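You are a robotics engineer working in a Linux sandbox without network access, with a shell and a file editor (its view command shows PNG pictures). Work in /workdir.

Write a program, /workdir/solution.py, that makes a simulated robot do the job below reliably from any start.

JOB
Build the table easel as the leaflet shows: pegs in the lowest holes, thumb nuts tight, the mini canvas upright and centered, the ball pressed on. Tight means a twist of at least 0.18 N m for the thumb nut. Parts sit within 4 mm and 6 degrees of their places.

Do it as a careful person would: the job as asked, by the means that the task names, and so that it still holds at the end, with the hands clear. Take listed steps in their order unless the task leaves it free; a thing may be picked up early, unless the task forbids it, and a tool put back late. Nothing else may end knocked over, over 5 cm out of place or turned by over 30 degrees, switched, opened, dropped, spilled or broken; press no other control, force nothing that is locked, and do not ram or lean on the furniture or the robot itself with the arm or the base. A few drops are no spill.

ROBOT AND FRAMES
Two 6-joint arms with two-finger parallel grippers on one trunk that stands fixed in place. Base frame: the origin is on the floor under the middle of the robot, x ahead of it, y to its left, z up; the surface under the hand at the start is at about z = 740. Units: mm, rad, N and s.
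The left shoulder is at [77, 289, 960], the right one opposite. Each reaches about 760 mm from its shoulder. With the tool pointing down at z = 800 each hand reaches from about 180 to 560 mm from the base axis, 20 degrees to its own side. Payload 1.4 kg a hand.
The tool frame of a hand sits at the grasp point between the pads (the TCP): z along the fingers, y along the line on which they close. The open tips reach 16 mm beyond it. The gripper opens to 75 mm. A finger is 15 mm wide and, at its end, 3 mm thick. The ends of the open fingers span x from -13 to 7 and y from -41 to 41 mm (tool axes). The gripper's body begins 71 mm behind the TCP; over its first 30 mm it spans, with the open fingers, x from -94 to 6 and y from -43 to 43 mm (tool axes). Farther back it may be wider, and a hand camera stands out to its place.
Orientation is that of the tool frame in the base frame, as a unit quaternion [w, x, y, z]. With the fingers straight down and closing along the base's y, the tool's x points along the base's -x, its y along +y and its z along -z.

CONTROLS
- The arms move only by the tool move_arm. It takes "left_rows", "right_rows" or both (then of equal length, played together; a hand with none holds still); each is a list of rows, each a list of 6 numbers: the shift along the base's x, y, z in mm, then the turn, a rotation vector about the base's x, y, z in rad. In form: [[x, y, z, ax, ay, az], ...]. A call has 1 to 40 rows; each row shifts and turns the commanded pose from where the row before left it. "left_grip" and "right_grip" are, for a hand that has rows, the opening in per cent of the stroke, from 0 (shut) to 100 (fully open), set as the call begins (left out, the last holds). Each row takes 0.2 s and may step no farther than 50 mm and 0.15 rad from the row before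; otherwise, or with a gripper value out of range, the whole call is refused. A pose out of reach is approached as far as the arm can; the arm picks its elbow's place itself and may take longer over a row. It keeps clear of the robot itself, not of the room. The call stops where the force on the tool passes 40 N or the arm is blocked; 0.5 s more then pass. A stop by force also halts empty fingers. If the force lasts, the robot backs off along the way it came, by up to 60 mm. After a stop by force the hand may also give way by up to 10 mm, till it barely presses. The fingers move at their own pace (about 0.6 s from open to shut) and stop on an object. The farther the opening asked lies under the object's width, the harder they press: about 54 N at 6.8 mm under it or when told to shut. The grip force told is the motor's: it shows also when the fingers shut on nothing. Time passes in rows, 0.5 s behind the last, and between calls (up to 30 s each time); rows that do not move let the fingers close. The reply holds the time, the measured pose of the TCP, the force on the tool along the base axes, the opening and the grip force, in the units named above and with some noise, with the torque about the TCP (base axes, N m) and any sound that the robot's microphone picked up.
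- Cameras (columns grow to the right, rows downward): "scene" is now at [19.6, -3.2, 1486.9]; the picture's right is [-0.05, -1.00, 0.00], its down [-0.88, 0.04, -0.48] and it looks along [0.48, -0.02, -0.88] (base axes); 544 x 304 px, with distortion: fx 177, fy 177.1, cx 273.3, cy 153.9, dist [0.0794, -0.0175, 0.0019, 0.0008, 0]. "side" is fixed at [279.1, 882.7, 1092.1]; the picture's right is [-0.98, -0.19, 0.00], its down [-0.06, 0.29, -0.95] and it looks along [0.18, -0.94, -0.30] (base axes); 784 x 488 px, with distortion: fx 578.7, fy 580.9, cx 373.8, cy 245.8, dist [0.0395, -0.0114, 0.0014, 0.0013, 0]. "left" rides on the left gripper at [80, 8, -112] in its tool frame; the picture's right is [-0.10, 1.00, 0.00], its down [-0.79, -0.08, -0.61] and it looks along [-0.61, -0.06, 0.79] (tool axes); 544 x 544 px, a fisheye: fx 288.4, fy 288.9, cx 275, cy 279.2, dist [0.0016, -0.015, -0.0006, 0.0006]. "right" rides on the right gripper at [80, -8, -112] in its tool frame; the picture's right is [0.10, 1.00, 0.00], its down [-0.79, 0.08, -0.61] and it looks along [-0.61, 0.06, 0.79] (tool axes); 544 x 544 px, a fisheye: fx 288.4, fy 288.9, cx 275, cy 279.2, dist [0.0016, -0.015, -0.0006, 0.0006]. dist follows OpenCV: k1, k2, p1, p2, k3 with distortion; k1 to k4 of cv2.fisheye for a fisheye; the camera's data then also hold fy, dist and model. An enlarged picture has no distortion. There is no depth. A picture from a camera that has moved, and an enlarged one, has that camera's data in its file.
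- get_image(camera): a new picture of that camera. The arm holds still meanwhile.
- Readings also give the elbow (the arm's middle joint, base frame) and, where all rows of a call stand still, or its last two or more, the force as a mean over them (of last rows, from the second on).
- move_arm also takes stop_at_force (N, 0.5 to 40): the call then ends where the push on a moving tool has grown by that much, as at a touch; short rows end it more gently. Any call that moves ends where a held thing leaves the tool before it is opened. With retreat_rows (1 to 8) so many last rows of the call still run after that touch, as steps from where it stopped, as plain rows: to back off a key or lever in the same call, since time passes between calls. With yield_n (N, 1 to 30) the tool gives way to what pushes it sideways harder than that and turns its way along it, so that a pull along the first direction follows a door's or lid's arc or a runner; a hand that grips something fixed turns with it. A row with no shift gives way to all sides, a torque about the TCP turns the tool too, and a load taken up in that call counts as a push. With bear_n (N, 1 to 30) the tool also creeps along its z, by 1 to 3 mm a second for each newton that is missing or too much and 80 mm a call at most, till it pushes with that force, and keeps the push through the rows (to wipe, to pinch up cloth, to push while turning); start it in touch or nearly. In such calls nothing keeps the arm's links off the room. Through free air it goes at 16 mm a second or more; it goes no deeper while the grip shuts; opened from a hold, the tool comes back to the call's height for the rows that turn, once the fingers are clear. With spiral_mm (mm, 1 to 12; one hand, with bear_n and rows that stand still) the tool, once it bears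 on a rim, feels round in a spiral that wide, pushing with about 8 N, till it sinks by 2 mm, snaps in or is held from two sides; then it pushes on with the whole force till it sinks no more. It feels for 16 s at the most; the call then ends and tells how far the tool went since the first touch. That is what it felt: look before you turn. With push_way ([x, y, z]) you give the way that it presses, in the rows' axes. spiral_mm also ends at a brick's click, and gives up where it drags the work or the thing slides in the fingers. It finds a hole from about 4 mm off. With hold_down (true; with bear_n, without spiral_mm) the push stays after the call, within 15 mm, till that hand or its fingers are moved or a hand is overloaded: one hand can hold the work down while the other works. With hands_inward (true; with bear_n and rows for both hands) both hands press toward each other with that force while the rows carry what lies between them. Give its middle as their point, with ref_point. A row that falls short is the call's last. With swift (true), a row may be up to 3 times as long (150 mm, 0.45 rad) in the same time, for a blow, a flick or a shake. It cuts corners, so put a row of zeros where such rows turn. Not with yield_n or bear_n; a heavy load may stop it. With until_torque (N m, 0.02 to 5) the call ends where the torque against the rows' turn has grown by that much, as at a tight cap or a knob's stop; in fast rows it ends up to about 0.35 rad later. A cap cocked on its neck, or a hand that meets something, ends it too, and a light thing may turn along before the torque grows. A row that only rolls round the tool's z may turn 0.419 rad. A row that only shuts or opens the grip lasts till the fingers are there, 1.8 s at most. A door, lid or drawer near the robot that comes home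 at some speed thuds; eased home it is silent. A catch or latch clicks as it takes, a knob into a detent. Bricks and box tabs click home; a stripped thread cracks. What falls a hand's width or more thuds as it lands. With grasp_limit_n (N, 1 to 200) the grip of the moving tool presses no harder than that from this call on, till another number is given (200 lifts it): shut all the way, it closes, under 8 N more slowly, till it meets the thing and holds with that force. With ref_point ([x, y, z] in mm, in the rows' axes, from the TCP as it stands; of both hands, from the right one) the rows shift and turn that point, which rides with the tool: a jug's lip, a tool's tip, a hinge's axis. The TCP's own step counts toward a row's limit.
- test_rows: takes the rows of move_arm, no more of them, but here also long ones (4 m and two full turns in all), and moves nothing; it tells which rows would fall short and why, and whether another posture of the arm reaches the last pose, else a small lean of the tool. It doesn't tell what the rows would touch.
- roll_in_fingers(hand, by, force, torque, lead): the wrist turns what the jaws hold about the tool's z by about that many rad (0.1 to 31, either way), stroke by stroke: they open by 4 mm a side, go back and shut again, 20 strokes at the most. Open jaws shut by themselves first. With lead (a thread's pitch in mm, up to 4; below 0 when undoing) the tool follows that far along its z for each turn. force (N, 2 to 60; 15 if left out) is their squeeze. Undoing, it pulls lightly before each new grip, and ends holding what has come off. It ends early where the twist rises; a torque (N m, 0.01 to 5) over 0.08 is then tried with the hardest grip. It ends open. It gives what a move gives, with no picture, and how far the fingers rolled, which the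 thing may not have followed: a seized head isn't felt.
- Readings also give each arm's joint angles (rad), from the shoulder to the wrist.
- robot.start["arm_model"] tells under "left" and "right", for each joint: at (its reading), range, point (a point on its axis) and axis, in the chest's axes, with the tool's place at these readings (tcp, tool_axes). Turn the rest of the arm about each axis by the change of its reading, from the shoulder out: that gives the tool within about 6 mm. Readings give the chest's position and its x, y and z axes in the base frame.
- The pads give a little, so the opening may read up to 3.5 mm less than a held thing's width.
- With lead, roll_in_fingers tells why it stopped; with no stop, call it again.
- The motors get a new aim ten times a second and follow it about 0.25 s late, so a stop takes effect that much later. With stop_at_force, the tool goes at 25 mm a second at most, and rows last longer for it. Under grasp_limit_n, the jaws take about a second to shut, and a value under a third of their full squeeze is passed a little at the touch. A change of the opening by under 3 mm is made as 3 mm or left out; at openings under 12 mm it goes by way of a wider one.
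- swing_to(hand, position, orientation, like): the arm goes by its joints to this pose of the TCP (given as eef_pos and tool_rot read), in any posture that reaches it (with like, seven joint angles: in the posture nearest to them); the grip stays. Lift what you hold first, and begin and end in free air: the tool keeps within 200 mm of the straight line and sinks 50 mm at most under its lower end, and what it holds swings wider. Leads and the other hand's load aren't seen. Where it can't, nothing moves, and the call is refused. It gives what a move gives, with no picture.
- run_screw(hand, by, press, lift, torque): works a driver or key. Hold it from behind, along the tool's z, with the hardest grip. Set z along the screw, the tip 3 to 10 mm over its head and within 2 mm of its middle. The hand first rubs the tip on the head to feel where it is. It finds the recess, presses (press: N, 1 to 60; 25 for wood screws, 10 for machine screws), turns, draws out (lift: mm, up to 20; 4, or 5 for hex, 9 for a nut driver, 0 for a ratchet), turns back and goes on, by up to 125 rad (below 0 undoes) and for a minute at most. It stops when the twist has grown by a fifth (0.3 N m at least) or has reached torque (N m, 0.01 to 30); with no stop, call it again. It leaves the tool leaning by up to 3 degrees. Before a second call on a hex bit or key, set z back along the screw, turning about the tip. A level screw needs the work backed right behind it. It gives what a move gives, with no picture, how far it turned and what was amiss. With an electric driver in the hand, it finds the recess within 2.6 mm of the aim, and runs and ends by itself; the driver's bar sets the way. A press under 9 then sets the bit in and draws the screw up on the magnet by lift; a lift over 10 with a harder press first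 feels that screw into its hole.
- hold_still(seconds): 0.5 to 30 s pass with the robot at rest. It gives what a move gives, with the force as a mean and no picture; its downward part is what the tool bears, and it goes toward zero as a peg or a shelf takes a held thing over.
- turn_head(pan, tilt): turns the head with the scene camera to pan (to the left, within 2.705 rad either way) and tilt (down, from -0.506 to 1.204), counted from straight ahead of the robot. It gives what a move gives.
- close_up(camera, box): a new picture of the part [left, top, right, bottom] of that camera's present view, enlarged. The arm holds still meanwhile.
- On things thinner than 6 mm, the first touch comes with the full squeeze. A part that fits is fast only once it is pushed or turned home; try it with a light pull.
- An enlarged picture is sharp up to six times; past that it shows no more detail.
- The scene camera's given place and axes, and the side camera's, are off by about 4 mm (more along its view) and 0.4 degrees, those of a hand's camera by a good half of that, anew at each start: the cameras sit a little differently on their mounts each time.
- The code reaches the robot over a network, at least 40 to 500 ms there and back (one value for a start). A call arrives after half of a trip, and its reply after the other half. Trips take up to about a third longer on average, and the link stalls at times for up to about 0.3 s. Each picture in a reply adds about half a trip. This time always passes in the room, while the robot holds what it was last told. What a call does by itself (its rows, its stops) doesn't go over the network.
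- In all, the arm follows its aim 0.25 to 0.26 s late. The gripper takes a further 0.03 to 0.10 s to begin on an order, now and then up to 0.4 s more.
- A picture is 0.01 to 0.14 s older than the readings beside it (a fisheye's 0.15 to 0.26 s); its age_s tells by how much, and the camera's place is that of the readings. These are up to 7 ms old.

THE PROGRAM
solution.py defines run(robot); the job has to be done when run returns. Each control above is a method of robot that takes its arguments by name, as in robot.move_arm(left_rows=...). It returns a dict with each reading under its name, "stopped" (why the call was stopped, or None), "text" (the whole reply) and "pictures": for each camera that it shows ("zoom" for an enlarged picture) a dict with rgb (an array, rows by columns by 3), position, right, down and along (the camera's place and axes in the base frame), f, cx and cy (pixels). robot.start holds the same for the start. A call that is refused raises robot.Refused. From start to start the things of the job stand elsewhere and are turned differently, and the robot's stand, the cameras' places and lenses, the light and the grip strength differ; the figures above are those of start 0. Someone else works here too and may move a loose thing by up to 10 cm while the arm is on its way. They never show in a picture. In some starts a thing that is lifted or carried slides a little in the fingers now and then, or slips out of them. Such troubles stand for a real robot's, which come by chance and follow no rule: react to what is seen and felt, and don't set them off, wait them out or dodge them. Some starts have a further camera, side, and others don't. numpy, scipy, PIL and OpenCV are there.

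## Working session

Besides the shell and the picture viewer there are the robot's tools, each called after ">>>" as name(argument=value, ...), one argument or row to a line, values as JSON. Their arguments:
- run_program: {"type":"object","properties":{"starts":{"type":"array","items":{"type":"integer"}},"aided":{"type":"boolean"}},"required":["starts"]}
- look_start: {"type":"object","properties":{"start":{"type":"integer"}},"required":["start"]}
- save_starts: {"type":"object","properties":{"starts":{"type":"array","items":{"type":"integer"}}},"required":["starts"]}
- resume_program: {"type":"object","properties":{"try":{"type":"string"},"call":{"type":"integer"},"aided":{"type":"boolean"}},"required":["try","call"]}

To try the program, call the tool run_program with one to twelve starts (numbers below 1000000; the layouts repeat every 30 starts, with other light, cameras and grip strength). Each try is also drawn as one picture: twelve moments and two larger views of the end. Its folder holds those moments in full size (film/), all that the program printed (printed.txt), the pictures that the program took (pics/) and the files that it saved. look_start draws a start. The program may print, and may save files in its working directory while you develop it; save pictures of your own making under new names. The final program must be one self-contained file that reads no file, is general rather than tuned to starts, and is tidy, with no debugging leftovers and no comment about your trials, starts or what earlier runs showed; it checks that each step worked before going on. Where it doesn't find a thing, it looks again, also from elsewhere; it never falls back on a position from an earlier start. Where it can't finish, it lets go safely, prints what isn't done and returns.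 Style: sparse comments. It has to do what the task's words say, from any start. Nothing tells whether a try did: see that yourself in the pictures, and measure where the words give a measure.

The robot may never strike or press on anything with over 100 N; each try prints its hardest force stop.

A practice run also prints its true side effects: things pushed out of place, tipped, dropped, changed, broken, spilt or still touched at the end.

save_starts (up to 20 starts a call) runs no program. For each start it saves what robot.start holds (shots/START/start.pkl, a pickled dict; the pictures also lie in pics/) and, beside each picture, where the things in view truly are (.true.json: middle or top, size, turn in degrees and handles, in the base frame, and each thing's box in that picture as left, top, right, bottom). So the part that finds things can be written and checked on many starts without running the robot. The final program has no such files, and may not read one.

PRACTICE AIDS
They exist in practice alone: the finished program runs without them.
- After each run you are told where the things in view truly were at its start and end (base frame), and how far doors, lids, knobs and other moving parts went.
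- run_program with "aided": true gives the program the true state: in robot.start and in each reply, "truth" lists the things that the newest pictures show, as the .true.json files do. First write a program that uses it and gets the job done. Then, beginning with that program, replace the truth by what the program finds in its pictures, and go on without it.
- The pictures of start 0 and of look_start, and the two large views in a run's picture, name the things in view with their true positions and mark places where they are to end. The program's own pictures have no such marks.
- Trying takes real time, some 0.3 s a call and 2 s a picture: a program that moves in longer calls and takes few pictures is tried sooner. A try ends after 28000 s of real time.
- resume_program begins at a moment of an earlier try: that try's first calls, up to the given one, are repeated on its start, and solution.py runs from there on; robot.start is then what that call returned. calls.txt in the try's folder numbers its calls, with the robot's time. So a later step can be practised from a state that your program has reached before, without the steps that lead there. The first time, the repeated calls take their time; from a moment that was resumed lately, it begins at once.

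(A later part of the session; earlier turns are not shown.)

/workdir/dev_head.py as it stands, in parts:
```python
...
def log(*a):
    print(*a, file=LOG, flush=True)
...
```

```bash
cd /workdir; grep -h ^VERDICT runs/07*/log.txt runs/080*/log.txt | grep -o 'ball\[.*' | sort | uniq -c | sort -rn; grep -h ^VERDICT runs/07*/log.txt runs/080*/log.txt | grep -o 'canvas\[[^]]*\]' | sort | uniq -c | sort -rn; cat src/n_build.py
```

```text
      6 ball[-1,4,-2]
      5 ball[0,4,-2]
      5 ball[0,3,-1]
      3 ball[1,4,-2]
      3 ball[0,3,-2]
      2 ball[1,3,-1]
      2 ball[-1,3,-2]
      2 ball[-1,3,-1]
      2 ball[-1,2,-1]
      1 ball[2,6,-1]
      1 ball[2,3,-1]
      1 ball[1,5,-2]
      1 ball[1,4,-1]
      1 ball[1,3,-2]
      1 ball[1,2,-1]
      1 ball[0,4,-1]
      1 ball[0,2,-1]
      1 ball[-253,-94,-286]
      1 ball[-2,2,-1]
      1 ball[-181,-5,-270]
      1 ball[-164,104,-251]
      1 ball[-1,4,-1]
     11 canvas[0,3,-1]
      7 canvas[-1,3,-1]
      6 canvas[1,3,-1]
      5 canvas[-1,4,-1]
      3 canvas[0,2,-1]
      3 canvas[-2,3,-1]
      2 canvas[-2,4,-1]
      1 canvas[2,5,-1]
      1 canvas[-285,-219,-119]
      1 canvas[-221,300,-100]
      1 canvas[-153,-347,-141]
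      1 canvas[-1,2,-2]
      1 canvas[-1,2,-1]


# ---------------------------------------------------------------- the job

# How far a nut or the ball may stand out before it is made fast.
HIGHEST_LOOSE = dict(nut=8.5, ball=4.5)
# How far any part may stand out in the end.
ALLOWED = 3.2


class Builder(Planner):
    def get_ready(self):
        for arm in self.arms:
            self.aim_camera(arm)
            arm.follow([PARKED])

    def get_bearings(self):
        for arm in self.arms:
            arm.forget()
            self.park(arm)
        self.first_survey()
        self.base().loosen()
        for arm in self.arms:
            self.calibrate(arm)
        self.align_head()

    def line_up(self, arm, seat):
        """Brings the held part before its seat and returns the pose to seat it in."""
        thing = arm.held
        for _ in range(3):
            cost, P = self.seat_costs(arm, seat, thing, inv(thing.local())[None], np.array([arm.gap]),
                                      self.guide(seat), -2.5)
            log("line up", cost)
            if cost[0] >= NEVER:
                raise Trouble(f"the {thing.kind} is held badly")
            before = thing.local()
            self.go(arm, arm.joints(self.tool_at(arm, seat, P[0], seat.travel + 18))[0])
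            self.check_hold(arm)
            slid = gap_between(before, thing.local())
            if norm(slid[:3]) + 100 * norm(slid[3:]) < 8:
                break
        return P[0]

    def lead_in(self, arm, seat, P, mouths):
        self.at_seat = seat, P
        for mouth in mouths:
            self.thread(arm, seat, P, mouth)
        if seat.kind in HIGHEST_LOOSE:
            arm.slide(self.tool_at(arm, seat, P, 3 if seat.kind == "nut" else 0), 3, trust=0)
        else:
            self.send_home(arm, seat, P)
        self.release(arm, seat, P)
        self.withdraw(arm)
        self.at_seat = None
        self.find_seated(arm, seat, RIVALS)
        self.dismiss_eye()

    def insert(self, seat):
        arm = next((a for a in self.arms if a.held), None) or self.fetch(seat)
        P = self.line_up(arm, seat)
        self.post_eye(arm, seat, P, seat.mouths[0])
        self.sight(arm, seat, P, seat.mouths[0], 14 if seat.kind == "canvas" else 8)
        save(f"{SEATS.index(seat)}h{self.robot.calls}", self, P=P)
        self.lead_in(arm, seat, P, seat.mouths)

    def reseat(self, seat, afresh):
        """Takes hold of a part that doesn't sit as it should and works it home, if need be from the start."""
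        thing, P = self.seated[seat], seat.poses[0]
        plan = self.direct_plan(seat, thing)
        arm = plan.arm
        log("RESEAT", seat.kind, arm.hand, plan.cost, afresh)
        if plan.cost >= NEVER:
            raise Trouble(f"the {seat.kind} can't be taken hold of again")
        self.park(self.other(arm))
        self.go(arm, arm.joints(self.approach(thing.world() @ plan.shut)[2])[0], plan.gap)
        for step in (1, 0):
            self.find_seated(arm, seat)
            arm.slide(self.approach(thing.world() @ plan.shut)[step], 6, trust=0.4)
        self.close_on(thing, plan)
        del self.seated[seat]
        self.at_seat = seat, P
        self.post_eye(arm, seat, P, 10)
        out = self.sight(arm, seat, P, seat.tell, 8)[1]
        mouths = [m for m in seat.mouths if m < out + 2 or afresh and m == seat.mouths[-1]]
        self.lead_in(arm, seat, P, [] if self.covered(seat) else mouths)

    def covered(self, seat):
        return any(s in self.seated and s.kind != seat.kind for s in SEATS[SEATS.index(seat):])

    def astray(self, seat):
        d = self.offset(self.seated[seat], seat, seat.poses[0])
        if seat.kind == "canvas":
            return abs(d[0]) > 2 or abs(d[1]) > 4 or norm(d[3:]) > 5 * DEG
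        return norm(np.cross(d[:3], seat.out)) > 5 or norm(np.cross(d[3:], seat.out)) > 7 * DEG

    def sits_well(self, seat):
        loose = seat.kind in HIGHEST_LOOSE and seat not in self.fastened
        return self.height(seat) < (HIGHEST_LOOSE if loose else HIGHEST)[seat.kind] and not self.astray(seat)

    def adopt(self, seat):
        """Looks whether a part that is lost or in doubt is in its place."""
        if seat not in self.seated:
            thing = new_thing(seat.kind, self.guide(seat) @ seat.poses[0])
            self.seated[seat] = thing.put(inv(self.base().world()) @ thing.T, self.base())
            self.things.append(thing)
        self.seated[seat].doubted = False
        if not self.inspect(seat):
            self.lose(self.seated.pop(seat))
            self.survey()

    def install(self, seat):
        lost = seat not in self.seated and not self.loose(seat.kind) and not any(a.held for a in self.arms)
        if lost or seat in self.seated and self.seated[seat].doubted:
            self.adopt(seat)
        if seat not in self.seated:
            if seat.kind == "canvas":
                self.clear(self.lane())
            self.insert(seat)
        self.put_right(seat)
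        if seat.kind in HIGHEST_LOOSE and seat not in self.fastened:
            (self.tighten if seat.kind == "nut" else self.press)(seat)

    def put_right(self, seat):
        """Works a part home; one that stands out by less than allowed is left so if it can't be helped."""
        for attempt in range(4):
            if seat.kind == "canvas" or not self.sits_well(seat):
                self.inspect(seat)
            if self.sits_well(seat):
                return
            if self.height(seat) < ALLOWED and not self.astray(seat):
                if attempt or seat in self.fastened or self.direct_plan(seat, self.seated[seat]).cost >= NEVER:
                    return
            if seat in self.fastened:
                self.fastened.remove(seat)
            elif attempt < 3:
                self.reseat(seat, attempt > 0 or seat.kind != "canvas" and self.astray(seat))
        raise Trouble(f"the {seat.kind} doesn't sit in its place")

    def check(self, seat):
        if seat in self.seated and not self.inspect(seat):
            raise Trouble(f"the {seat.kind} can't be made out in its place")
        self.install(seat)

    def lay_down(self, arm):
        thing = arm.held
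        rest = min(resting(thing.kind), key=lambda T: -T[2, :3] @ thing.taken_from[2, :3])
        spots, cost = self.spots(thing, rest if thing.kind == "canvas" else thing.taken_from)
        runs = self.approach(spots @ inv(thing.local()))
        cost = cost + self.reach_cost(arm, runs)
        best = np.argsort(cost)[:60]
        bodies = [t for t in self.things if t is not thing] + self.fixtures
        cost = cost[best] + self.room_cost(arm, runs[best], np.full(len(best), min(75, arm.gap + 13)), bodies)
        self.put_down(arm, spots[best[cost.argmin()]])
        self.mistrust(thing)

    def back_out(self, arm, seat, P):
        """Draws the held part off the easel; leaves it there if it bears other parts or doesn't come."""
        d = self.offset(arm.held, seat, P)
        out = d[:3] @ seat.out
        if not self.covered(seat) and out < seat.travel + 10:
            # Level first: a part that is cocked on its guides would take the easel along.
            for height in (out + min(seat.span, SOCKET_X) * abs(d[4]), seat.travel + 10):
                arm.slide(self.tool_at(arm, seat, P, max(height, out + 2), d[:3] - out * seat.out), 5, stop_at_force=18)
        if self.covered(seat) or self.offset(arm.held, seat, P)[:3] @ seat.out < seat.mouths[0] - 3:
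            self.release(arm, seat, P)
            self.seated[seat].doubted = True

    def free_hands(self, keep=()):
        """Draws the hands back from the work and lays down what they hold, save the kinds to keep."""
        for arm in sorted(self.arms, key=lambda a: a.held is None):
            if arm.held and arm.gap < 2:
                self.lose(arm.held)
                arm.held = None
            if arm.held is None and arm.gap < KNOB_GAP - 2:
                arm.set_gap(KNOB_GAP)
            if arm.held and self.at_seat:
                self.back_out(arm, *self.at_seat)
            self.withdraw(arm)
        self.eye = self.at_seat = None
        self.steady.clear()
        for arm in self.arms:
            if arm.held and arm.held.kind not in keep:
                self.park(self.other(arm))
                self.lay_down(arm)

    def persist(self, step, attempts):
        for attempt in range(attempts):
            try:
                if attempt and self.aligned:
                    self.free_hands(["canvas"] * (attempt % 3 > 0))
                    self.survey()
                return step()
            except (Trouble, ValueError, self.robot.Refused) as trouble:
                log("TROUBLE", trouble, "" if isinstance(trouble, Trouble) else traceback.format_exc())
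                save(f"t{self.robot.calls}", self)
                if attempt == attempts - 1:
                    raise

    def work(self, steps):
        """Takes the steps in turn, each with its number of attempts, and returns the names of those left undone."""
        for i, (name, step, attempts) in enumerate(steps):
            try:
                self.persist(step, attempts)
            except Exception as trouble:
                print(f"Stopped while {name}: {trouble}.")
                self.stand_back()
                return [name for name, _, _ in steps[i:]]
        return []

    def building(self):
        return ([("getting ready", self.get_ready, 1), ("taking bearings", self.get_bearings, 6),
                 ("finding the parts", self.survey, 2), ("setting the base down", self.make_site, 12)]
                + [(f"fitting the {s.kind}", partial(self.install, s), 12) for s in SEATS])

    def tidying(self):
        return [("putting the canvas holder back", self.restore_holder, 4)]

    def checking(self):
        return [(f"checking the {s.kind}", partial(self.check, s), 3) for s in SEATS[-3:]]

    def stand_back(self):
        for step in (self.free_hands, *(partial(self.drop_gently, arm) for arm in self.arms),
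                     *(partial(self.park, arm) for arm in self.arms)):
            try:
                step()
            except Exception as trouble:
                print(f"While standing back: {trouble}")

    def drop_gently(self, arm):
        """Lowers what is still held till it rests on something, and lets go."""
        if arm.held:
            arm.slide(moved(arm.T, (TABLE - apply(arm.held.world(), arm.held.shape.verts)[:, 2].min()) * EZ), 5,
                      stop_at_force=8)
            self.let_go(arm)
            self.withdraw(arm)


def run(robot):
    builder = Builder(robot)
    unbuilt = builder.work(builder.building())
    untidy = builder.work(builder.tidying())
    undone = (unbuilt or builder.work(builder.checking())) + untidy
    builder.stand_back()
    print(f"Not done: {', '.join(undone)}." if undone else "The easel is built.")
```

```bash
cd /workdir; grep -l -i -e straighten -e lean x*.py; for f in $(grep -l -i -e straighten -e 'drawn' x*.py); do echo "#### $f"; cat $f; done; ls runs | cut -d_ -f1 | uniq -c | tr '\n' ' '
```

```text
x16.py
x17.py
x20.py
#### x17.py
def run(robot):
    b, more = load(robot, '052_start78/state_12.pkl')
    seat = SEATS[11]
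    arm, grip, _ = b.straddle(seat, 1)
    b.straighten(arm, seat, grip); b.withdraw(arm)
    job(b, 12)
      1 002       1 003       1 004       2 005       1 006       1 007       3 008       2 009       1 010       1 011       1 012       1 013       1 014       1 015       2 016      10 017       2 018       1 019       1 020       1 021       1 022       1 023       1 024       1 025       1 026       1 027       1 028       2 029       6 030       4 031       8 032       8 033       1 034       1 035      12 036       1 037       1 038      12 039       1 040       1 041       1 042       1 043       1 044       1 045       1 046      12 047       8 048      12 052       1 053       1 054       1 055       1 056      10 057       4 059       4 060      10 061      10 062      10 063       1 064       1 065      10 066      10 067       1 068      10 069      10 070      10 071       1 072      10 073       6 074       1 075       1 076      10 077       1 078      10 079      10 080 
```

```bash
cd /workdir; python - <<'E'
import glob,re,numpy as np
rows=[]
for d in sorted(glob.glob('runs/0[678]*_start*')):
    try: L=open(d+'/log.txt').read().split('\n')
    except: continue
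    c={int(l.split()[1]):l for l in L if l.startswith('CLOCK')}
    v=[l for l in L if l.startswith('VERDICT')]
    if 15 not in c or 0 not in c or not v: continue
    g=lambda l:[list(map(int,x.split(','))) for x in re.findall(r'\[(-?\d+,-?\d+,-?\d+)\]',l)]
    a=g(c[11]); e=g(v[0]); m=g(c[10])
    if len(a)==12 and len(e)==12 and len(m)==11:
        rows.append((m[10][1],a[10][1],a[11][1],e[10][1],e[11][1],e[11][2],e[9][1],e[5][1],e[8][1]))
r=np.array(rows); print(len(r)); print('clamp@10 clamp@11 ball@11 clamp@end ball@end ballz canvas rail mast'); print(r.mean(0).round(2)); print(r.std(0).round(2))
E
```

```text
91
clamp@10 clamp@11 ball@11 clamp@end ball@end ballz canvas rail mast
[ 2.99  3.45  3.98  3.    3.49 -1.53  3.07  1.54  2.01]
[0.82 0.9  1.11 0.84 0.93 0.5  0.63 0.65 0.48]
```

```bash
cd /workdir; cat > t_lean.py <<'E'
import glob,re,sys,numpy as np
np.set_printoptions(precision=2,suppress=True,linewidth=200)
names='up0 up1 peg0 peg1 ledge rail nut0 nut1 mast canvas clamp ball'.split()
S={}
for d in sorted(glob.glob(sys.argv[1])):
    try: L=open(d+'/log.txt').read().split('\n')
    except: continue
    g=lambda l:[list(map(int,x.split(','))) for x in re.findall(r'\[(-?\d+,-?\d+,-?\d+)\]',l)]
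    for l in L:
        if l.startswith(('CLOCK','VERDICT')):
            n=int(l.split()[1]) if l[0]=='C' else 99; a=g(l)
            if n>=0 and len(a)==min(n+1,12) and np.abs(a).max()<9: S.setdefault(n,[]).append(a)
for ax in (1,2,0):
    print('axis',ax,'     ',*[f'{n:>6}' for n in names])
    for n in sorted(S): print(f'{n:3d} n={len(S[n]):3d}   ',*[f'{v:6.2f}' for v in np.mean(S[n],0)[:,ax]])
print('std y  ',*[f'{v:6.2f}' for v in np.std(S[99],0)[:,1]])
print('std x  ',*[f'{v:6.2f}' for v in np.std(S[99],0)[:,0]])
E
python t_lean.py 'runs/0[678]*_start*'; cat src/l_mate.py
```

```text
axis 1          up0    up1   peg0   peg1  ledge   rail   nut0   nut1   mast canvas  clamp   ball
  0 n=100      1.52
  1 n=100      1.70   1.64
  2 n=100      1.83   1.78  -0.47
  3 n= 97      1.82   1.87  -0.45  -0.33
  4 n= 96      0.06   0.25  -1.30  -1.19  -0.26
  5 n= 95      0.80   0.69  -0.87  -0.69   0.32   1.38
  6 n= 94      0.53   0.98  -1.07  -0.95   0.26   1.79   1.04
  7 n= 94      0.46   0.57  -1.24  -1.35  -0.06   1.72   0.79   0.85
  8 n= 94      0.51   0.68  -1.36  -1.30   0.06   1.86   1.00   1.00   2.18
  9 n= 93      0.49   0.55  -1.43  -1.38   0.01   1.62   0.76   0.77   2.00   2.90
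 10 n= 93      0.48   0.54  -1.46  -1.39  -0.03   1.60   0.72   0.75   2.03   3.01   3.00
 11 n= 93      0.62   0.65  -1.42  -1.42   0.12   1.90   1.01   1.03   2.18   3.35   3.48   4.01
 12 n= 93      0.54   0.55  -1.44  -1.46   0.06   1.73   0.82   0.86   2.06   3.18   3.16   3.69
 13 n= 93      0.51   0.48  -1.47  -1.49   0.03   1.54   0.67   0.72   2.01   3.06   2.99   3.48
 14 n= 93      0.51   0.48  -1.47  -1.49   0.03   1.54   0.67   0.72   2.01   3.06   2.99   3.48
 15 n= 93      0.51   0.48  -1.47  -1.49   0.03   1.54   0.67   0.72   2.01   3.06   2.99   3.48
 99 n= 93      0.51   0.48  -1.47  -1.49   0.03   1.54   0.67   0.72   2.01   3.06   2.99   3.48
axis 2          up0    up1   peg0   peg1  ledge   rail   nut0   nut1   mast canvas  clamp   ball
  0 n=100      0.02
  1 n=100      0.02   0.00
  2 n=100      0.02   0.00  -0.01
  3 n= 97      0.00   0.01   0.00   0.00
  4 n= 96      0.00   0.00  -0.04  -0.08  -1.00
  5 n= 95      0.00   0.00  -0.01  -0.02  -1.00   0.99
  6 n= 94      0.00   0.00  -0.05  -0.06  -1.00   0.99   0.69
  7 n= 94      0.00   0.00  -0.12  -0.19  -1.00   0.93   0.72   0.70
  8 n= 94      0.00   0.00  -0.14  -0.21  -1.00   0.89   0.70   0.66   0.00
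  9 n= 93      0.00   0.00  -0.16  -0.23  -1.00   0.98   0.83   0.85   0.00  -1.04
 10 n= 93      0.00   0.00  -0.16  -0.23  -1.00   0.97   0.81   0.83   0.00  -1.02  -1.06
 11 n= 93      0.00   0.00  -0.16  -0.24  -1.00   0.92   0.61   0.63   0.00  -1.01  -1.01  -1.60
 12 n= 93      0.00   0.00  -0.16  -0.25  -1.00   0.96   0.77   0.83   0.00  -1.01  -1.02  -1.55
 13 n= 93      0.00   0.00  -0.17  -0.26  -1.00   0.97   0.89   0.92   0.00  -1.01  -1.04  -1.53
 14 n= 93      0.00   0.00  -0.17  -0.26  -1.00   0.97   0.89   0.92   0.00  -1.01  -1.04  -1.53
 15 n= 93      0.00   0.00  -0.17  -0.26  -1.00   0.97   0.89   0.92   0.00  -1.01  -1.04  -1.53
 99 n= 93      0.00   0.00  -0.17  -0.26  -1.00   0.97   0.89   0.92   0.00  -1.01  -1.04  -1.53
axis 0          up0    up1   peg0   peg1  ledge   rail   nut0   nut1   mast canvas  clamp   ball
  0 n=100     -0.09
  1 n=100     -0.11  -0.01
  2 n=100     -0.16  -0.03   0.06
  3 n= 97     -0.18   0.06   0.04   0.01
  4 n= 96      0.01  -0.05   0.11  -0.09  -0.15
  5 n= 95      0.00   0.01   0.02  -0.08  -0.12  -0.11
  6 n= 94      0.01  -0.05  -0.16  -0.18  -0.29  -0.32   0.05
  7 n= 94      0.12  -0.10  -0.02  -0.14  -0.31  -0.14   0.18  -0.04
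  8 n= 94      0.02  -0.09   0.00  -0.17  -0.16  -0.20   0.16  -0.02   0.01
  9 n= 93      0.04  -0.08  -0.04  -0.16  -0.22  -0.20   0.08  -0.09   0.01  -0.31
 10 n= 93      0.02  -0.06  -0.09  -0.17  -0.20  -0.25   0.11  -0.08   0.02  -0.35  -0.06
 11 n= 93      0.01  -0.05  -0.12  -0.18  -0.18  -0.28   0.12  -0.08  -0.05  -0.42  -0.16  -0.23
 12 n= 93      0.02  -0.04  -0.12  -0.16  -0.19  -0.28   0.09  -0.12  -0.04  -0.42  -0.16  -0.18
 13 n= 93      0.02  -0.09  -0.12  -0.15  -0.17  -0.28   0.09  -0.09   0.03  -0.32  -0.13  -0.08
 14 n= 93      0.02  -0.09  -0.12  -0.15  -0.17  -0.28   0.09  -0.09   0.03  -0.32  -0.13  -0.08
 15 n= 93      0.02  -0.09  -0.12  -0.15  -0.17  -0.28   0.09  -0.09   0.03  -0.32  -0.13  -0.08
 99 n= 93      0.02  -0.09  -0.12  -0.15  -0.17  -0.28   0.09  -0.09   0.03  -0.32  -0.13  -0.08
std y     0.67   0.58   0.80   0.76   0.43   0.65   0.71   0.68   0.48   0.62   0.84   0.92
std x     0.49   0.56   0.53   0.59   0.65   0.69   0.43   0.46   0.56   0.97   0.85   0.94


# ---------------------------------------------------------------- putting parts together

RIVALS = (0, 3, 6, 9, 12)


class Fitter(Handler):
    def __init__(self, robot):
        super().__init__(robot)
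        self.seated, self.fastened, self.steady = {}, set(), set()
        self.eye = self.site = self.at_seat = None

    def beam(self):
        return self.base().world() @ BEAM

    def guide(self, seat):
        """The beam's frame as the parts that carry this seat hand it on."""
        def via(kind, side=0):
            host = next(s for s in self.seated if s.kind == kind and s.side == side)
            return self.seated[host].world() @ inv(host.poses[0])

        beam = self.beam()
        if seat.kind == "peg":
            return via("upright", seat.side)
        if seat.kind == "nut":
            T = via("upright", seat.side)
            to_hole = apply(inv(T) @ via("rail"), seat.lead) - seat.lead
            return T @ shift(*to_hole - np.clip(to_hole, -0.6, 0.6) * (1, 1, 0))
        if seat.kind in ("ledge", "rail"):
            z = seat.lead[2] + seat.mouths[0]
            a, b = (apply(via("upright", i), (x, 0, z)) for i, x in enumerate((-SOCKET_X, SOCKET_X)))
            up, splay = unit((a + b) / 2 - beam[:3, 3]), norm(b - a) / 2 - SOCKET_X
            return frame((a + b) / 2 - z * up, up, np.cross(up, b - a)) @ shift(np.sign(seat.lead[0]) * splay)
        if seat.kind == "mast":
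            return frame(beam[:3, 3], apply(via("rail"), (0, 0, 135)) - beam[:3, 3], beam[:3, 1])
        if seat.kind == "canvas":
            return beam @ shift(*(apply(inv(beam) @ via("ledge"), seat.lead) - seat.lead) * (0.5, 1, 1))
        return beam if seat.kind == "upright" else via("mast")

    def way_out(self, seat):
        return self.guide(seat)[:3, :3] @ seat.out

    def tool_at(self, arm, seat, P, height, aside=np.zeros(3)):
        return self.guide(seat) @ moved(P, seat.out * height + aside) @ inv(arm.held.local())

    def offset(self, thing, seat, P):
        """How far the part's leading point is from its seat, and the part's turn, in the beam's axes."""
        now = inv(self.guide(seat)) @ thing.world() @ inv(P)
        return np.r_[apply(now, seat.lead) - seat.lead, rotvec(now[:3, :3])]

    def height(self, seat):
        return self.offset(self.seated[seat], seat, seat.poses[0])[:3] @ seat.out

    def settle(self, seat, height=None, reach=0):
        """Hangs a seated part on the base with the play of its joint; a given height is only a guess."""
        thing, base, P = self.seated[seat], self.base(), seat.poses[0]
        play, seen = np.array(seat.play, float), inv(base.world()) @ thing.world()
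        if height is not None:
            play[2] = 3
        if seat.kind == "canvas":
            P, play[0] = moved(P, self.offset(thing, seat, P)[0] * EX), max(play[0], reach / 3)
        thing.put(inv(base.world()) @ self.guide(seat) @ moved(P, seat.out * (height or 0)), base)
        thing.loosen(play, apply(inv(P), seat.lead)).start_at(seen)
        thing.x[2] *= height is None

    def find_vantage(self, eye, space, spot, line_of_sight, groups, screens, limbs, span):
        """Brings a hand's camera to where it sees each group of parts around a spot, across a line of sight."""
        q = self.viewpoints(eye, spot, 4000, 190, 330, 0.5)
        if not len(q):
            return False
        C = eye.links(q)[2] @ eye.lens.T
        rays = spot - C[:, :3, 3]
        far = norm(rays, axis=1)
        merit = norm(np.cross(rays, line_of_sight), axis=1) / far - far / 600 - 0.05 * np.abs(q - eye.q).max(1)
        order = np.argsort(-merit)[:400]
        order = order[space.gaps(q[order]) > 28][:60]
        marks = [np.vstack([apply(T, CLOUDS[kind]) for kind, T in group]) for group in groups]
        marks = [m[np.argsort(np.maximum(norm(m - spot, axis=1), 2 * span * self.rng.uniform(size=len(m))))[:50]]
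                 for m in marks]
        for i in order:
            own_fingers = Node(C[i] @ inv(eye.lens.T), shape=eye.fingers.shape)
            shares = [seen_share(C[i], m, screens + [own_fingers], limbs) for m in marks]
            merit[i] += 4 * min(0.4, *shares) + sum(shares) / 2
        for i in sorted(order, key=lambda i: -merit[i])[:4]:
            corners = self.space(eye).route(q[i], 22, 150)
            if corners:
                eye.follow(corners)
                log("eye", len(q), len(order), round(merit[i], 2), round(far[i]), rays[i] / far[i], line_of_sight)
                return True
        return False

    def easel(self):
        return [self.base(), *self.seated.values()]

    def post_eye(self, arm, seat, P, height):
        """Lets the other hand's camera watch the joint from aside."""
        eye, thing = self.other(arm), arm.held
        spot = apply(self.guide(seat), seat.lead + seat.out * height)
        tools = np.array([self.tool_at(arm, seat, P, h) for h in np.linspace(0, seat.travel + 20, 4)])
        at_work = self.tool_at(arm, seat, P, height + 4)
        stand_ins = [Node(T @ thing.local(), shape=thing.shape) for T in (*tools, at_work)]
        others = [t for t in self.things if t is not thing]
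        space = Space(eye, arm, others + stand_ins + self.fixtures, eye.gap, other_q=arm.joints(tools)[0])
        groups = [[(thing.kind, stand_ins[-1].T)], [(t.kind, t.world()) for t in self.easel()]]
        screens = others + stand_ins[-1:] + [Node(at_work, shape=s) for s in (arm.fingers.shape, HAND_BODY)]
        limbs = limb_balls(arm, *arm.links(arm.joints(at_work[None])[0])[:2])[0]
        line_of_sight = unit(spot - (at_work @ arm.lens.T)[:3, 3])
        found = self.find_vantage(eye, space, spot, line_of_sight, groups, screens, limbs, seat.span)
        self.eye = eye if found else None

    def dismiss_eye(self):
        if self.eye:
            self.park(self.eye)
        self.eye = None

    def watch(self, arm, seat, thing, height, reach, rivals=(), support=0.45):
        """Measures the part against the easel with the hands' cameras; rivals are other heights that it may be at."""
        def refit(guess):
            self.settle(seat, guess)
            return self.fit(views, targets, 3, 2)

        spot, arms = apply(self.guide(seat), seat.lead + seat.out * height), [a for a in (arm, self.eye) if a]
        wanted = np.r_[spot + max(62, seat.span + 5) * OCTAHEDRON, middle(thing) + max(20, seat.span) * OCTAHEDRON]
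        details = [spot + x * self.beam()[:3, 0] + 45 * OCTAHEDRON for x in seat.details]
        views, base = [a.snap(points) for a in arms for points in (wanted, *details)], self.base()
        before = [(t, t.local()) for t in (thing, *self.easel())]
        base.put(base.local(), play=lying_play(base.local(), reach / 3, reach / 6))
        for s, t in self.seated.items():
            if s in self.steady:
                t.loosen()
            else:
                self.settle(s, *((self.height(s), reach) if t is thing else ()))
        if thing is arm.held:
            self.hold(arm, thing.local(), reach / 6, reach / 2 if seat.kind == "canvas" and self.eye else 0)
        targets = list(dict.fromkeys([thing, *self.easel()]))
        fit = self.fit(views, targets, reach)
        if rivals:
            guesses = [self.height(seat)] + [h for h in rivals if abs(h - self.height(seat)) > 2]
            likeness = [refit(h).likeness(thing) + 0.04 * (h == guesses[0]) for h in guesses]
            log("   rivals", np.array(guesses), np.array(likeness))
            fit = refit(guesses[np.argmax(likeness)])
        good = fit.quality(thing) > 0.4 and max(fit.quality(t) for t in targets[1:]) > 0.5
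        good = good and min(fit.support([thing]), fit.support(targets[1:])) > support
        log("   watch", seat.kind, round(fit.support([thing]), 2), round(fit.support(targets[1:]), 2), [(t.kind, round(float(fit.quality(t)), 2)) for t in targets], [a.tool.play @ a.tool.x / MM_DEG for a in arms])
        show(fit, views)
        if good:
            for t in targets:
                if t.x.size:
                    fit.keep(t)
            for a in arms:
                a.learn(fit, False)
            return fit.quality(thing)
        for node in fit.nodes:
            node.x[:] = 0
        for t, T in before:
            t.put(T, t.parent)
        return 0.0

    def sight(self, arm, seat, P, height, reach=5.0, aside=0):
        """How far the held part is beside its way in, and how far out from its seat; for the ledge, its worse end."""
        if not holds(arm):
            raise Trouble(f"the {seat.kind} has slipped")
        watch = partial(self.watch, arm, seat, arm.held, height)
        if not (watch(reach) or watch(3 * reach, support=0) or self.find_hold(arm) and watch(reach, support=0)):
            raise Trouble(f"the {seat.kind} can't be made out at the easel")
        d = self.offset(arm.held, seat, P)
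        log(" sight", d / MM_DEG, "at", height, arm.force)
        out = d[:3] @ seat.out
        tilt, swing = SOCKET_X * np.abs(d[4:]) * (seat.kind == "ledge")
        return norm(d[:3] - out * seat.out - aside) + swing, out + tilt

    def stir(self, arm, seat, P, height, aside, radius):
        """Circles the hand while it presses the part toward that height."""
        u, v = np.eye(3)[seat.out == 0]
        spiral = [math.sin(a / 4) * (math.cos(a) * u + math.sin(a) * v) for a in np.linspace(0, 4 * math.pi, 23)]
        arm.trace([self.tool_at(arm, seat, P, height, aside + radius * p) for p in spiral], trust=0)

    def stages(self, arm, seat, P):
        """The leading points that go in one after the other; the rail comes tilted and meets one stud at a time."""
        def tilted(x, angle):
            end = copy.copy(seat)
            end.lead, end.side, end.details = seat.lead + x * EX, int(x > 0), (0,)
            return end, shift(*end.lead) @ turn(EY, angle) @ shift(*-end.lead) @ P

        if seat.kind != "rail":
            return [(seat, P)]
        ways = [[tilted(x, k * 5 * DEG) for x in (k * SOCKET_X, -k * SOCKET_X)] for k in (-1, 1)]
        return max(ways, key=lambda way: arm.joints(self.tool_at(arm, *way[0], seat.travel))[1])

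    def size_up(self, arm, seat, P):
        """Holds the rail aside, so that the camera above it sees the studs; they stay so till they are touched."""
        runs = np.array([[self.tool_at(arm, seat, P, seat.travel + 17, y * s * EY) for s in (0, 0.5, 1)]
                         for y in (-55, 55)])
        q, room = arm.joints(runs)
        clear = np.minimum(200 * room, self.space(arm).gaps(q.reshape(-1, 6)).reshape(room.shape))[:, 1:].min(1)
        log("SIZE UP", clear)
        if clear.max() > 6:
            arm.slide(runs[clear.argmax(), 2])
            self.sight(arm, seat, P, seat.mouths[0])
            self.steady = set(self.seated)
            arm.slide(runs[0, 0])

    def enter(self, arm, seat, P, mouth, aside):
        """Lines the leading point up just before a mouth, moves on, and tells whether it went in."""
        arm.slide(self.tool_at(arm, seat, P, mouth + 4.5, aside), 5, 1, trust=0.6, stop_at_force=22)
        for height in (3, 2.2, 1.5):
            beside = self.sight(arm, seat, P, mouth, 5, aside)[0]
            if beside < seat.capture * (1.2 - height / 5):
                break
            if beside > seat.capture + 2.5 and height < 3:
                return False
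            arm.slide(self.tool_at(arm, seat, P, mouth + height, aside), 5, 1, trust=0.6)
        self.steady.discard(SEATS[seat.side])
        arm.slide(self.tool_at(arm, seat, P, mouth - 4, aside), 3, 1, trust=0.5, pushing=self.way_out(seat))
        if self.sight(arm, seat, P, mouth, 7)[1] < mouth - 2:
            return True
        log("STIR")
        self.stir(arm, seat, P, mouth - 5, aside, seat.capture + 1.5)
        return self.sight(arm, seat, P, mouth, 7)[1] < mouth - 2

    def thread(self, arm, seat, P, mouth):
        """Gets the held part's leading end into a mouth; the run-up takes the slack out of the joints."""
        stages = self.stages(arm, seat, P)
        for attempt in range(5):
            aside = rot(seat.out * 2.1 * attempt) @ EX * 0.9 * seat.capture * (attempt > 1)
            if seat.kind == "canvas":
                aside = (0, 2, -2, 4, -4)[attempt] * EY
            if seat.kind == "rail":
                self.size_up(arm, seat, P)
            for height in (12, 8):
                arm.slide(self.tool_at(arm, *stages[0], mouth + height, aside), 5, 1, trust=0.6, stop_at_force=22)
                if arm.stopped and self.sight(arm, *stages[0], mouth, 7)[1] > mouth + height + 10:
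                    raise Trouble(f"the {seat.kind} sticks on its way")
            entered = all(self.enter(arm, *stage, mouth, aside) for stage in stages)
            self.steady.clear()
            if entered:
                return
            log("MISS")
            if self.offset(arm.held, seat, P)[:3] @ seat.out > mouth + 12:
                break
            arm.slide(self.tool_at(arm, *stages[0], mouth + 17), 5, 0, trust=0)
        raise Trouble(f"the {seat.kind} doesn't go in")

    def send_home(self, arm, seat, P):
        """Pushes the part in by short steps that keep the hand on its line, and stirs it where it jams."""
        way, d = self.way_out(seat), self.offset(arm.held, seat, P)[:3]
        out = d @ seat.out
        aside = (d - out * seat.out) * (seat.play[0] < 0.5)
        for height in np.linspace(out, -2.5 if seat.kind == "peg" else -1.5, int(np.clip(out / 5, 0, 5)) + 2)[1:]:
            arm.slide(self.tool_at(arm, seat, P, height, aside), 4, 1, trust=0.6, pushing=way, stop_at_force=22)
            if arm.stopped:
                break
        for beyond in (3, 5, 7):
            out = self.sight(arm, seat, P, seat.tell, 7)[1]
            if out > 20:
                raise Trouble(f"the {seat.kind} sticks on its way")
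            if out > HIGHEST[seat.kind] - 0.4:
                log("JAM")
                self.stir(arm, seat, P, max(-beyond, out - 12), aside, beyond / 2 + 0.5)
            elif seat.kind == "canvas" and abs(self.offset(arm.held, seat, P)[0]) > 0.9:
                arm.slide(self.tool_at(arm, seat, P, 0), 3, trust=0.6, pushing=way)
            else:
                return

    def find_seated(self, arm, seat, rivals=()):
        thing = self.seated[seat]
        watch = partial(self.watch, arm, seat, thing, seat.tell, rivals=rivals)
        if not (watch(6) or watch(16, support=0)):
            thing.doubted = True
            raise Trouble(f"the {thing.kind} isn't to be seen in its place")
        log(" seated", self.offset(thing, seat, seat.poses[0]) / MM_DEG)

    def inspect(self, seat):
        """Looks at a seated part from aside, with whichever hand gets a good view."""
        thing, spot = self.seated[seat], apply(self.guide(seat), seat.lead + seat.tell * seat.out)
        groups = [[(thing.kind, thing.world())], [(t.kind, t.world()) for t in self.easel() if t is not thing]]
        measure = self.beam()[:3, 0] if seat.kind == "canvas" else self.way_out(seat)
        for arm in sorted(self.arms, key=lambda a: norm(a.T[:3, 3] - spot)):
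            self.park(self.other(arm))
            if self.find_vantage(arm, self.space(arm), spot, measure, groups, self.things, np.zeros((0, 3)), seat.span):
                watch = partial(self.watch, arm, seat, thing, seat.tell, rivals=RIVALS)
                if max(watch(12) or seat.kind == "canvas" and watch(36), watch(5)) > 0.6:
                    log(" inspected", seat.kind, self.offset(thing, seat, seat.poses[0]) / MM_DEG)
                    return True
        return False

    def release(self, arm, seat, P):
        thing = arm.held
        self.let_go(arm, self.base(), -2 * self.way_out(seat) * (seat.kind == "peg"))
        thing.put(thing.local() @ inv(P) @ seat.poses[0], self.base())
        self.seated[seat] = thing

    def grip_table(self, seat, thing, rough):
        """The part's grips, and for each arm what they cost at the seat, with the pose to seat it in."""
        coming, shut, width, dislike = grips_for(thing, rough)
        first, which = distinct(np.c_[shut.reshape(-1, 16), width])
        for arm in self.arms:
            cost, goals = self.seat_costs(arm, seat, thing, shut[first], width[first], self.beam())
            yield arm, coming, shut, width, cost[which] + dislike, goals[which]

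    def direct_plan(self, seat, thing):
        plans = []
        for arm, coming, shut, width, cost, goals in self.grip_table(seat, thing, self.racked(thing)):
            cost = self.pick_costs(arm, thing, coming, opening(coming, shut, width), cost)
            i = cost.argmin()
            plans.append(Plan(cost[i], arm, coming[i], shut[i], width[i], goals[i]))
        return min(plans, key=lambda p: p.cost)

    def staged_plan(self, seat, thing, rest=None, short=np.eye(4)):
        """Moves the part to a spot from which it can be seated, as it lies or to just short of another rest."""
        spots, crowding = self.spots(thing, rest)
        onward = np.full(len(spots), NEVER)
        lying = thing if rest is None else new_thing(thing.kind, rest)
        for arm, coming, _, width, cost, _ in self.grip_table(seat, lying, False):
            g = np.argsort(cost)[:30]
            total = cost[g] + self.reach_cost(arm, self.approach(spots[:, None] @ coming[g]))
            s = np.argsort(total.min(1))[:120]
            best = g[total[s].argmin(1)]
            bodies = [t for t in self.things if t is not thing] + self.fixtures
            room = self.room_cost(arm, self.approach(spots[s] @ coming[best]), np.minimum(75, width[best] + 15), bodies)
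            onward[s] = np.minimum(onward[s], total[s].min(1) + room)
        good = np.argsort(onward + crowding)[:60]
        return self.transfer_plan(thing, spots[good] @ short, (onward + crowding)[good])

    def tumble_plans(self, seat, thing):
        """Plans that lay a fallen part on another side; the hand can't turn quite so far, so it tips the last bit."""
        T = thing.world()
        for axis in np.unique([y for _, y, _, _ in GRIPS[thing.kind] if abs(T[2, :3] @ y) < 0.14], axis=0):
            for k in (-1, 1):
                rest, landing = (on_table(thing.kind, T @ turn(axis, k * a * DEG)) for a in (90, 77.5))
                if apply(rest, thing.shape.centre)[2] < TABLE + 32:
                    yield self.staged_plan(seat, thing, rest, inv(rest) @ landing)

    def loose(self, kind):
        return [t for t in self.of_kind(kind) if t.parent is None]

    def fetch(self, seat):
        """Takes a part for the seat in a grip that can seat it, laying it elsewhere first if need be."""
        for thing in self.movables():
            if thing.kind != seat.kind and unevenness(thing.kind, thing.world()) > 4:
                self.clear_away(thing)
        for moves in range(4):
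            loose = self.loose(seat.kind)
            if not loose:
                raise Trouble(f"the {seat.kind} can't be found")
            for thing in loose:
                if thing.fallen and thing.kind in SMALL:
                    self.examine(thing)
            plan, thing = min(((self.direct_plan(seat, t), t) for t in loose), key=lambda p: p[0].cost)
            log("DIRECT", seat.kind, plan.arm.hand, round(plan.cost, 2), plan.shut[:3].round(2).tolist())
            if plan.cost > 4 + 3 * moves and not self.racked(thing):
                rest = resting("canvas")[0] if seat.kind == "canvas" else None
                staged = [(p, t) for t in loose for p in [self.staged_plan(seat, t, rest)] if p]
                tumbling = not staged and plan.cost >= NEVER and seat.kind in SMALL
                if tumbling:
                    staged = [(p, t) for t in loose if upset(t) for p in self.tumble_plans(seat, t) if p]
                first, part = min(staged, key=lambda p: p[0].cost, default=(None, None))
                log("STAGED", tumbling, first and (first.arm.hand, round(first.cost, 2), first.goal[:3, 3]))
                if first and first.cost + 2 + 3 * moves < plan.cost:
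                    self.pick(part, first)
                    self.put_down(first.arm, first.goal)
                    if tumbling:
                        self.mistrust(part)
                    continue
            if plan.cost < NEVER:
                self.pick(thing, plan)
                return plan.arm
            if self.racked(thing):
                break
            if not self.bring_near():
                self.clear_away(thing)
        raise Trouble(f"no grip gets the {seat.kind} to its place")


def upset(thing):
    return abs(thing.world()[2, 2] - resting(thing.kind)[0][2, 2]) > 0.2


def seen_share(C, points, bodies, limbs):
    """The share of the points that a camera at C has in plain view."""
    own = apply(inv(C), points)
    depth = norm(own, axis=1)
    rays, balls = own / depth[:, None], apply(inv(C), limbs)
    along = np.clip(rays @ balls.T, 0, depth[:, None])
    hidden = (norm(rays[:, None] * along[..., None] - balls, axis=-1) < LIMB_RADII[:len(limbs)]).any(1)
    return ((first_hit(bodies, C, rays)[0] > depth - 2) & ~hidden & (rays[:, 2] > 0.65)).mean()
```

```bash
cd /workdir; f=$(ls shots/20/pics/*left.true.json | head -1); head -c 900 $f; echo; cat src/g_arm.py; grep SAVED runs/080_start334/log.txt | tr '\n' ';'
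```

```text
{"time_s": 0.0, "things": [{"name": "easel base", "centre": [565.0, 109.0, 764.0], "size": [210.0, 175.0, 48.0], "yaw": -76.0, "tilt": 0, "foot_top_z": [740.0, 788.0], "box": [208, 283, 327, 384]}, {"name": "easel upright", "centre": [408.0, 313.0, 748.0], "size": [16.0, 16.0, 176.0], "yaw": -1.0, "tilt": 90, "foot_top_z": [740.0, 756.0], "box": [330, 244, 448, 264]}, {"name": "ledge peg", "centre": [455.0, -225.0, 747.0], "size": [14.0, 14.0, 38.0], "yaw": 79.0, "tilt": 90, "foot_top_z": [740.0, 754.0], "box": [65, 277, 74, 297]}, {"name": "easel upright", "centre": [488.0, 368.0, 748.0], "size": [16.0, 16.0, 176.0], "yaw": 20.0, "tilt": 90, "foot_top_z": [740.0, 756.0], "box": [412, 277, 464, 305]}, {"name": "ledge peg", "centre": [508.0, -229.0, 747.0], "size": [14.0, 14.0, 38.0], "yaw": 25.0, "tilt": 90, "foot_top_z": [740.0, 754.0], "box": [70, 305, 84, 317]}, {"name": "canvas ledge


# ---------------------------------------------------------------- an arm and the errors of its readings

# Shift and turn of the arm's foot and of its tool, joint offsets, and joint sag per N m.
ERROR_MEAN = np.r_[np.zeros(18), np.array([0, 0.03, 0.02, 0.33, 1.1, 0]) * DEG]
ERROR_SPREAD = np.r_[(12, 6, 6, 1, 1.5, 1.5) * MM_DEG, (1.3, 1.3, 1.3, 0.3, 0.3, 1) * MM_DEG,
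                     np.array([1.3, 1, 0.7, 4.5, 1.3, 1.3, 0, 0.03, 0.04, 0.12, 0.25, 0]) * DEG]
SCATTER = np.diag(((0.6, 0.6, 0.6, 0.12, 0.12, 0.15) * MM_DEG) ** 2)
BACKLASH = 0.11 * DEG
LINK_WEIGHTS = np.array([14.4, 9.6, 4.6, 3.9, 6.9])
PARKED = np.array([-0.7, 0, 1.5, 1.4, 1.57, 0])
STILL = [0.0] * 6
OCTAHEDRON = np.vstack([np.eye(3), -np.eye(3)])


def weight_torques(hand, q):
    P, A, T = chain(hand, q)
    centres = np.concatenate([(P[..., 1:4, :] + P[..., 2:5, :]) / 2, P[..., 4:5, :], apply(T, [(-40, 0, -80)])], -2)
    carried = np.triu(np.ones((6, 5)), -1) * LINK_WEIGHTS
    lever = (carried @ centres - carried.sum(1)[:, None] * P) / 1000
    return lever[..., 0] * A[..., 1] - lever[..., 1] * A[..., 0]


class Arm:
    """Moves one arm in true coordinates; its error model is learnt from what its camera sees."""

    def __init__(self, robot, hand):
        self.robot, self.hand = robot, hand
        self.slack, self.q_read = 0.0, np.delete(robot.start[hand + "_joint angles"], 2)
        self.tool, self.held = Node(np.eye(4)), None
        self.fingers, self.body = Node(np.eye(4), self.tool), Node(np.eye(4), self.tool, HAND_BODY)
        self.forget()
        self.take(robot.start)
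        self.aim, self.aim_votes = self.read, 5
        self.full_view = View(robot.start["pictures"][hand])
        self.lens = Node(inv(self.read) @ self.full_view.T, self.tool, play=[2, 2, 3.3, 0.25, 0.25, 0.25])
        self.full_view.node = self.lens

    def forget(self):
        self.x, self.cov, self.sightings = np.zeros(24), np.eye(24), []
        self.foot, self.tip, self.offset, self.sag = self._unpack(self.x)
        self.bias, self.bias_at = np.zeros(6), np.zeros(6)
        self._locate()

    def _unpack(self, x):
        p, root = ERROR_MEAN + ERROR_SPREAD * x, shift(60, 300 * SIDE[self.hand], 960)
        return root @ pose(p[:3], rot(p[3:6])) @ inv(root), pose(p[6:9], rot(p[9:12])), p[12:18], p[18:]

    def model(self, q_read, x):
        foot, tip, offset, sag = self._unpack(x)
        return foot @ chain(self.hand, q_read + offset + sag * weight_torques(self.hand, q_read))[2] @ tip

    def slopes(self, q_read):
        T = self.model(q_read, self.x)
        return np.stack([gap_between(T, self.model(q_read, self.x + 1e-3 * e)) * 1e3 for e in np.eye(24)], -1)

    def links(self, q):
        P, A, T = chain(self.hand, q)
        return apply(self.foot, P), A @ self.foot[:3, :3].T, self.foot @ T @ self.tip

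    def joints(self, T):
        """True joint angles for true tool poses, and the room left to the limits."""
        return joints_for(self.hand, inv(self.foot) @ T @ inv(self.tip), self.offset, LEAST_BEND)

    def _bias(self, q):
        return self.bias * math.exp(-((q - self.bias_at) ** 2).sum() / 0.5)

    def _locate(self):
        self.q = self.q_read + self.offset + self.sag * weight_torques(self.hand, self.q_read)
        self.q[0] += self.slack
        self.T = stepped(self.links(self.q)[2], self._bias(self.q))
        self.tool.put(self.T)

    def take(self, reply):
        self.read = from_reading(reply[self.hand + "_eef_pos"], reply[self.hand + "_tool_rot"])
        q, told = joints_for(self.hand, self.read)[0], np.delete(reply[self.hand + "_joint angles"], 2)
        q = q if np.abs(q - told).max() < 0.2 else told
        self.slack = float(np.clip(self.slack - (q[0] - self.q_read[0]), -BACKLASH, BACKLASH))
        self.q_read = q
        self._locate()
        self.gap = reply[self.hand + "_finger_gap"]
        self.stopped = reply["stopped"] or ("out of reach" if "out of reach" in reply["text"] else None)
        self.force = np.array(reply.get(self.hand + "_mean force", reply[self.hand + "_wrist_force"]))
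        self.fingers.shape = finger_shape(self.gap)
        return reply

    def snap(self, points=None):
        """A picture from the hand, enlarged around the given points; the tool is left loose for fitting."""
        box = points is not None and self.full_view.box_around(apply(inv(self.lens.world()), points))
        if box:
            view = View(self.robot.close_up(camera=self.hand, box=box)["pictures"]["zoom"])
        else:
            view = View(self.robot.get_image(camera=self.hand)["pictures"][self.hand])
        view.node = self.lens
        self.loosen()
        return view

    def loosen(self):
        J, own = self.slopes(self._q_taut()), np.kron(np.eye(2), self.T[:3, :3].T)
        self.tool.put(self.T, play=own @ np.linalg.cholesky(J @ self.cov @ J.T + 2 * SCATTER))

    def _q_taut(self):
        return self.q_read + self.slack * np.eye(6)[0]

    def learn(self, fit, lasting=True):
        """Takes over the tool pose found by a fit, and refines the error model with it."""
        T, tool = self.tool.world(), self.tool
        if lasting:
            inverse = np.linalg.inv(fit.own_cov(tool))
            spread = np.linalg.inv(inverse - 0.98 * np.eye(6))
            play = np.kron(np.eye(2), tool.T[:3, :3]) @ tool.play
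            weight = np.linalg.inv(np.linalg.cholesky(play @ spread @ play.T + SCATTER))
            self.sightings.append((self._q_taut(), stepped(tool.T, play @ spread @ inverse @ tool.x), weight))
            self._refit()
        self.bias = np.zeros(6)
        self._locate()
        self.bias, self.bias_at = gap_between(self.T, T), self.q
        self._locate()

    def _refit(self):
        q, seen, weight = (np.array(v) for v in zip(*self.sightings))
        for _ in range(3):
            r = (weight @ gap_between(self.model(q, self.x), seen)[..., None])[..., 0]
            trust = 1 / np.sqrt(1 + (r ** 2).sum(1) / 30)
            trust[-1] = max(trust[-1], len(q) < 4)
            J, r = (weight @ self.slopes(q) * trust[:, None, None]).reshape(-1, 24), (r * trust[:, None]).ravel()
            self.cov = np.linalg.inv(J.T @ J + np.eye(24))
            self.x = self.x + self.cov @ (J.T @ r - self.x)
        self.foot, self.tip, self.offset, self.sag = self._unpack(self.x)

    def _rows(self, qs):
        q_read = qs - self.offset - self.sag * weight_torques(self.hand, qs - self.offset)
        slack, last = self.slack, self.q[0]
        for q, row in zip(qs, q_read):
            slack, last = float(np.clip(slack - 2 * (q[0] - last), -BACKLASH, BACKLASH)), q[0]
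            row[0] -= slack
        poses = np.concatenate([self.aim[None], chain(self.hand, q_read)[2]])
        rows = []
        for d in gap_between(poses[:-1], poses[1:]):
            n = int(max(norm(d[:3]) / 45, norm(d[3:]) / 0.14)) + 1
            rows += [list(d / n)] * n
        return rows

    def play(self, rows, gap=None, trust=0.15, pushing=None, **options):
        """Runs rows and tracks where the command brings the arm to rest.

        trust is the weight of the last reading, which tells nothing along a direction of pushing.
        """
        if gap is not None:
            options[self.hand + "_grip"] = float(np.clip(gap / 0.75, 0, 100))
        for i in range(0, len(rows), 40):
            reply = self.take(self.robot.move_arm(**{self.hand + "_rows": rows[i:i + 40]}, **options))
            if self.stopped or "bear_n" in options:
                self.lose_aim()
                return reply
            for row in rows[i:i + 40]:
                self.aim = stepped(self.aim, np.array(row))
        if trust and np.any(rows):
            self.aim_votes += 1
            d = gap_between(self.aim, self.read)
            if pushing is not None:
                d[:3] -= (d[:3] @ pushing) * pushing
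            self.aim = stepped(self.aim, d * max(trust, 1 / self.aim_votes))
        return reply

    def lose_aim(self):
        self.aim, self.aim_votes = self.read, 0

    def follow(self, corners, gap=None):
        qs, last = [], self.q
        for q in corners:
            n = int(np.abs(q - last).max() / 0.07) + 2
            ease = np.linspace(0, 1, n + 1)[1:]
            qs += [last + (q - last) * (0.5 * t + 0.5 * t * t * (3 - 2 * t)) for t in ease] + [q]
            last = q
        return self.play(self._rows(np.array(qs)) + [STILL], gap)

    def trace(self, poses, rest=2, wait=0, **options):
        """Moves through true tool poses, with rows of standing still before and after."""
        poses = np.array([stepped(P, -self._bias(q)) for P, q in zip(poses, self.joints(poses)[0])])
        q = self.joints(poses)[0]
        if "stop_at_force" in options:
            # The straighter the elbow, the larger the force that the joints' friction passes for.
            friction = 4 / math.sin((q[:, 2].min() - FORE_BEND) / 2)
            options["stop_at_force"] = max(options["stop_at_force"], friction)
        return self.play([STILL] * wait + self._rows(q) + [STILL] * rest, **options)

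    def slide(self, T, step=12.0, rest=2, **options):
        d = gap_between(self.T, T)
        return self.trace(line(self.T, T, int(max(norm(d[:3]), 300 * norm(d[3:])) / step) + 1)[1:], rest, **options)

    def set_gap(self, gap, **options):
        return self.play([STILL] * 4, gap, **options)
SAVED -3 call 2;SAVED -2 call 48;SAVED p call 52;SAVED 0 call 104;SAVED 0h119 call 119;SAVED 1 call 141;SAVED 1h154 call 154;SAVED 2 call 175;SAVED 2h189 call 189;SAVED 3 call 211;SAVED 3h244 call 244;SAVED 4 call 266;SAVED 4h281 call 281;SAVED 5 call 304;SAVED 5h322 call 322;SAVED 6 call 408;SAVED 6h423 call 423;SAVED 7 call 487;SAVED 7h501 call 501;SAVED 8 call 560;SAVED 8h575 call 575;SAVED 9 call 622;SAVED 9h639 call 639;SAVED 10 call 671;SAVED 10h688 call 688;SAVED 11 call 714;SAVED 11h728 call 728;SAVED 12 call 764;SAVED 13 call 764;SAVED 14 call 770;SAVED 15 call 774;SAVED 16 call 777;
```

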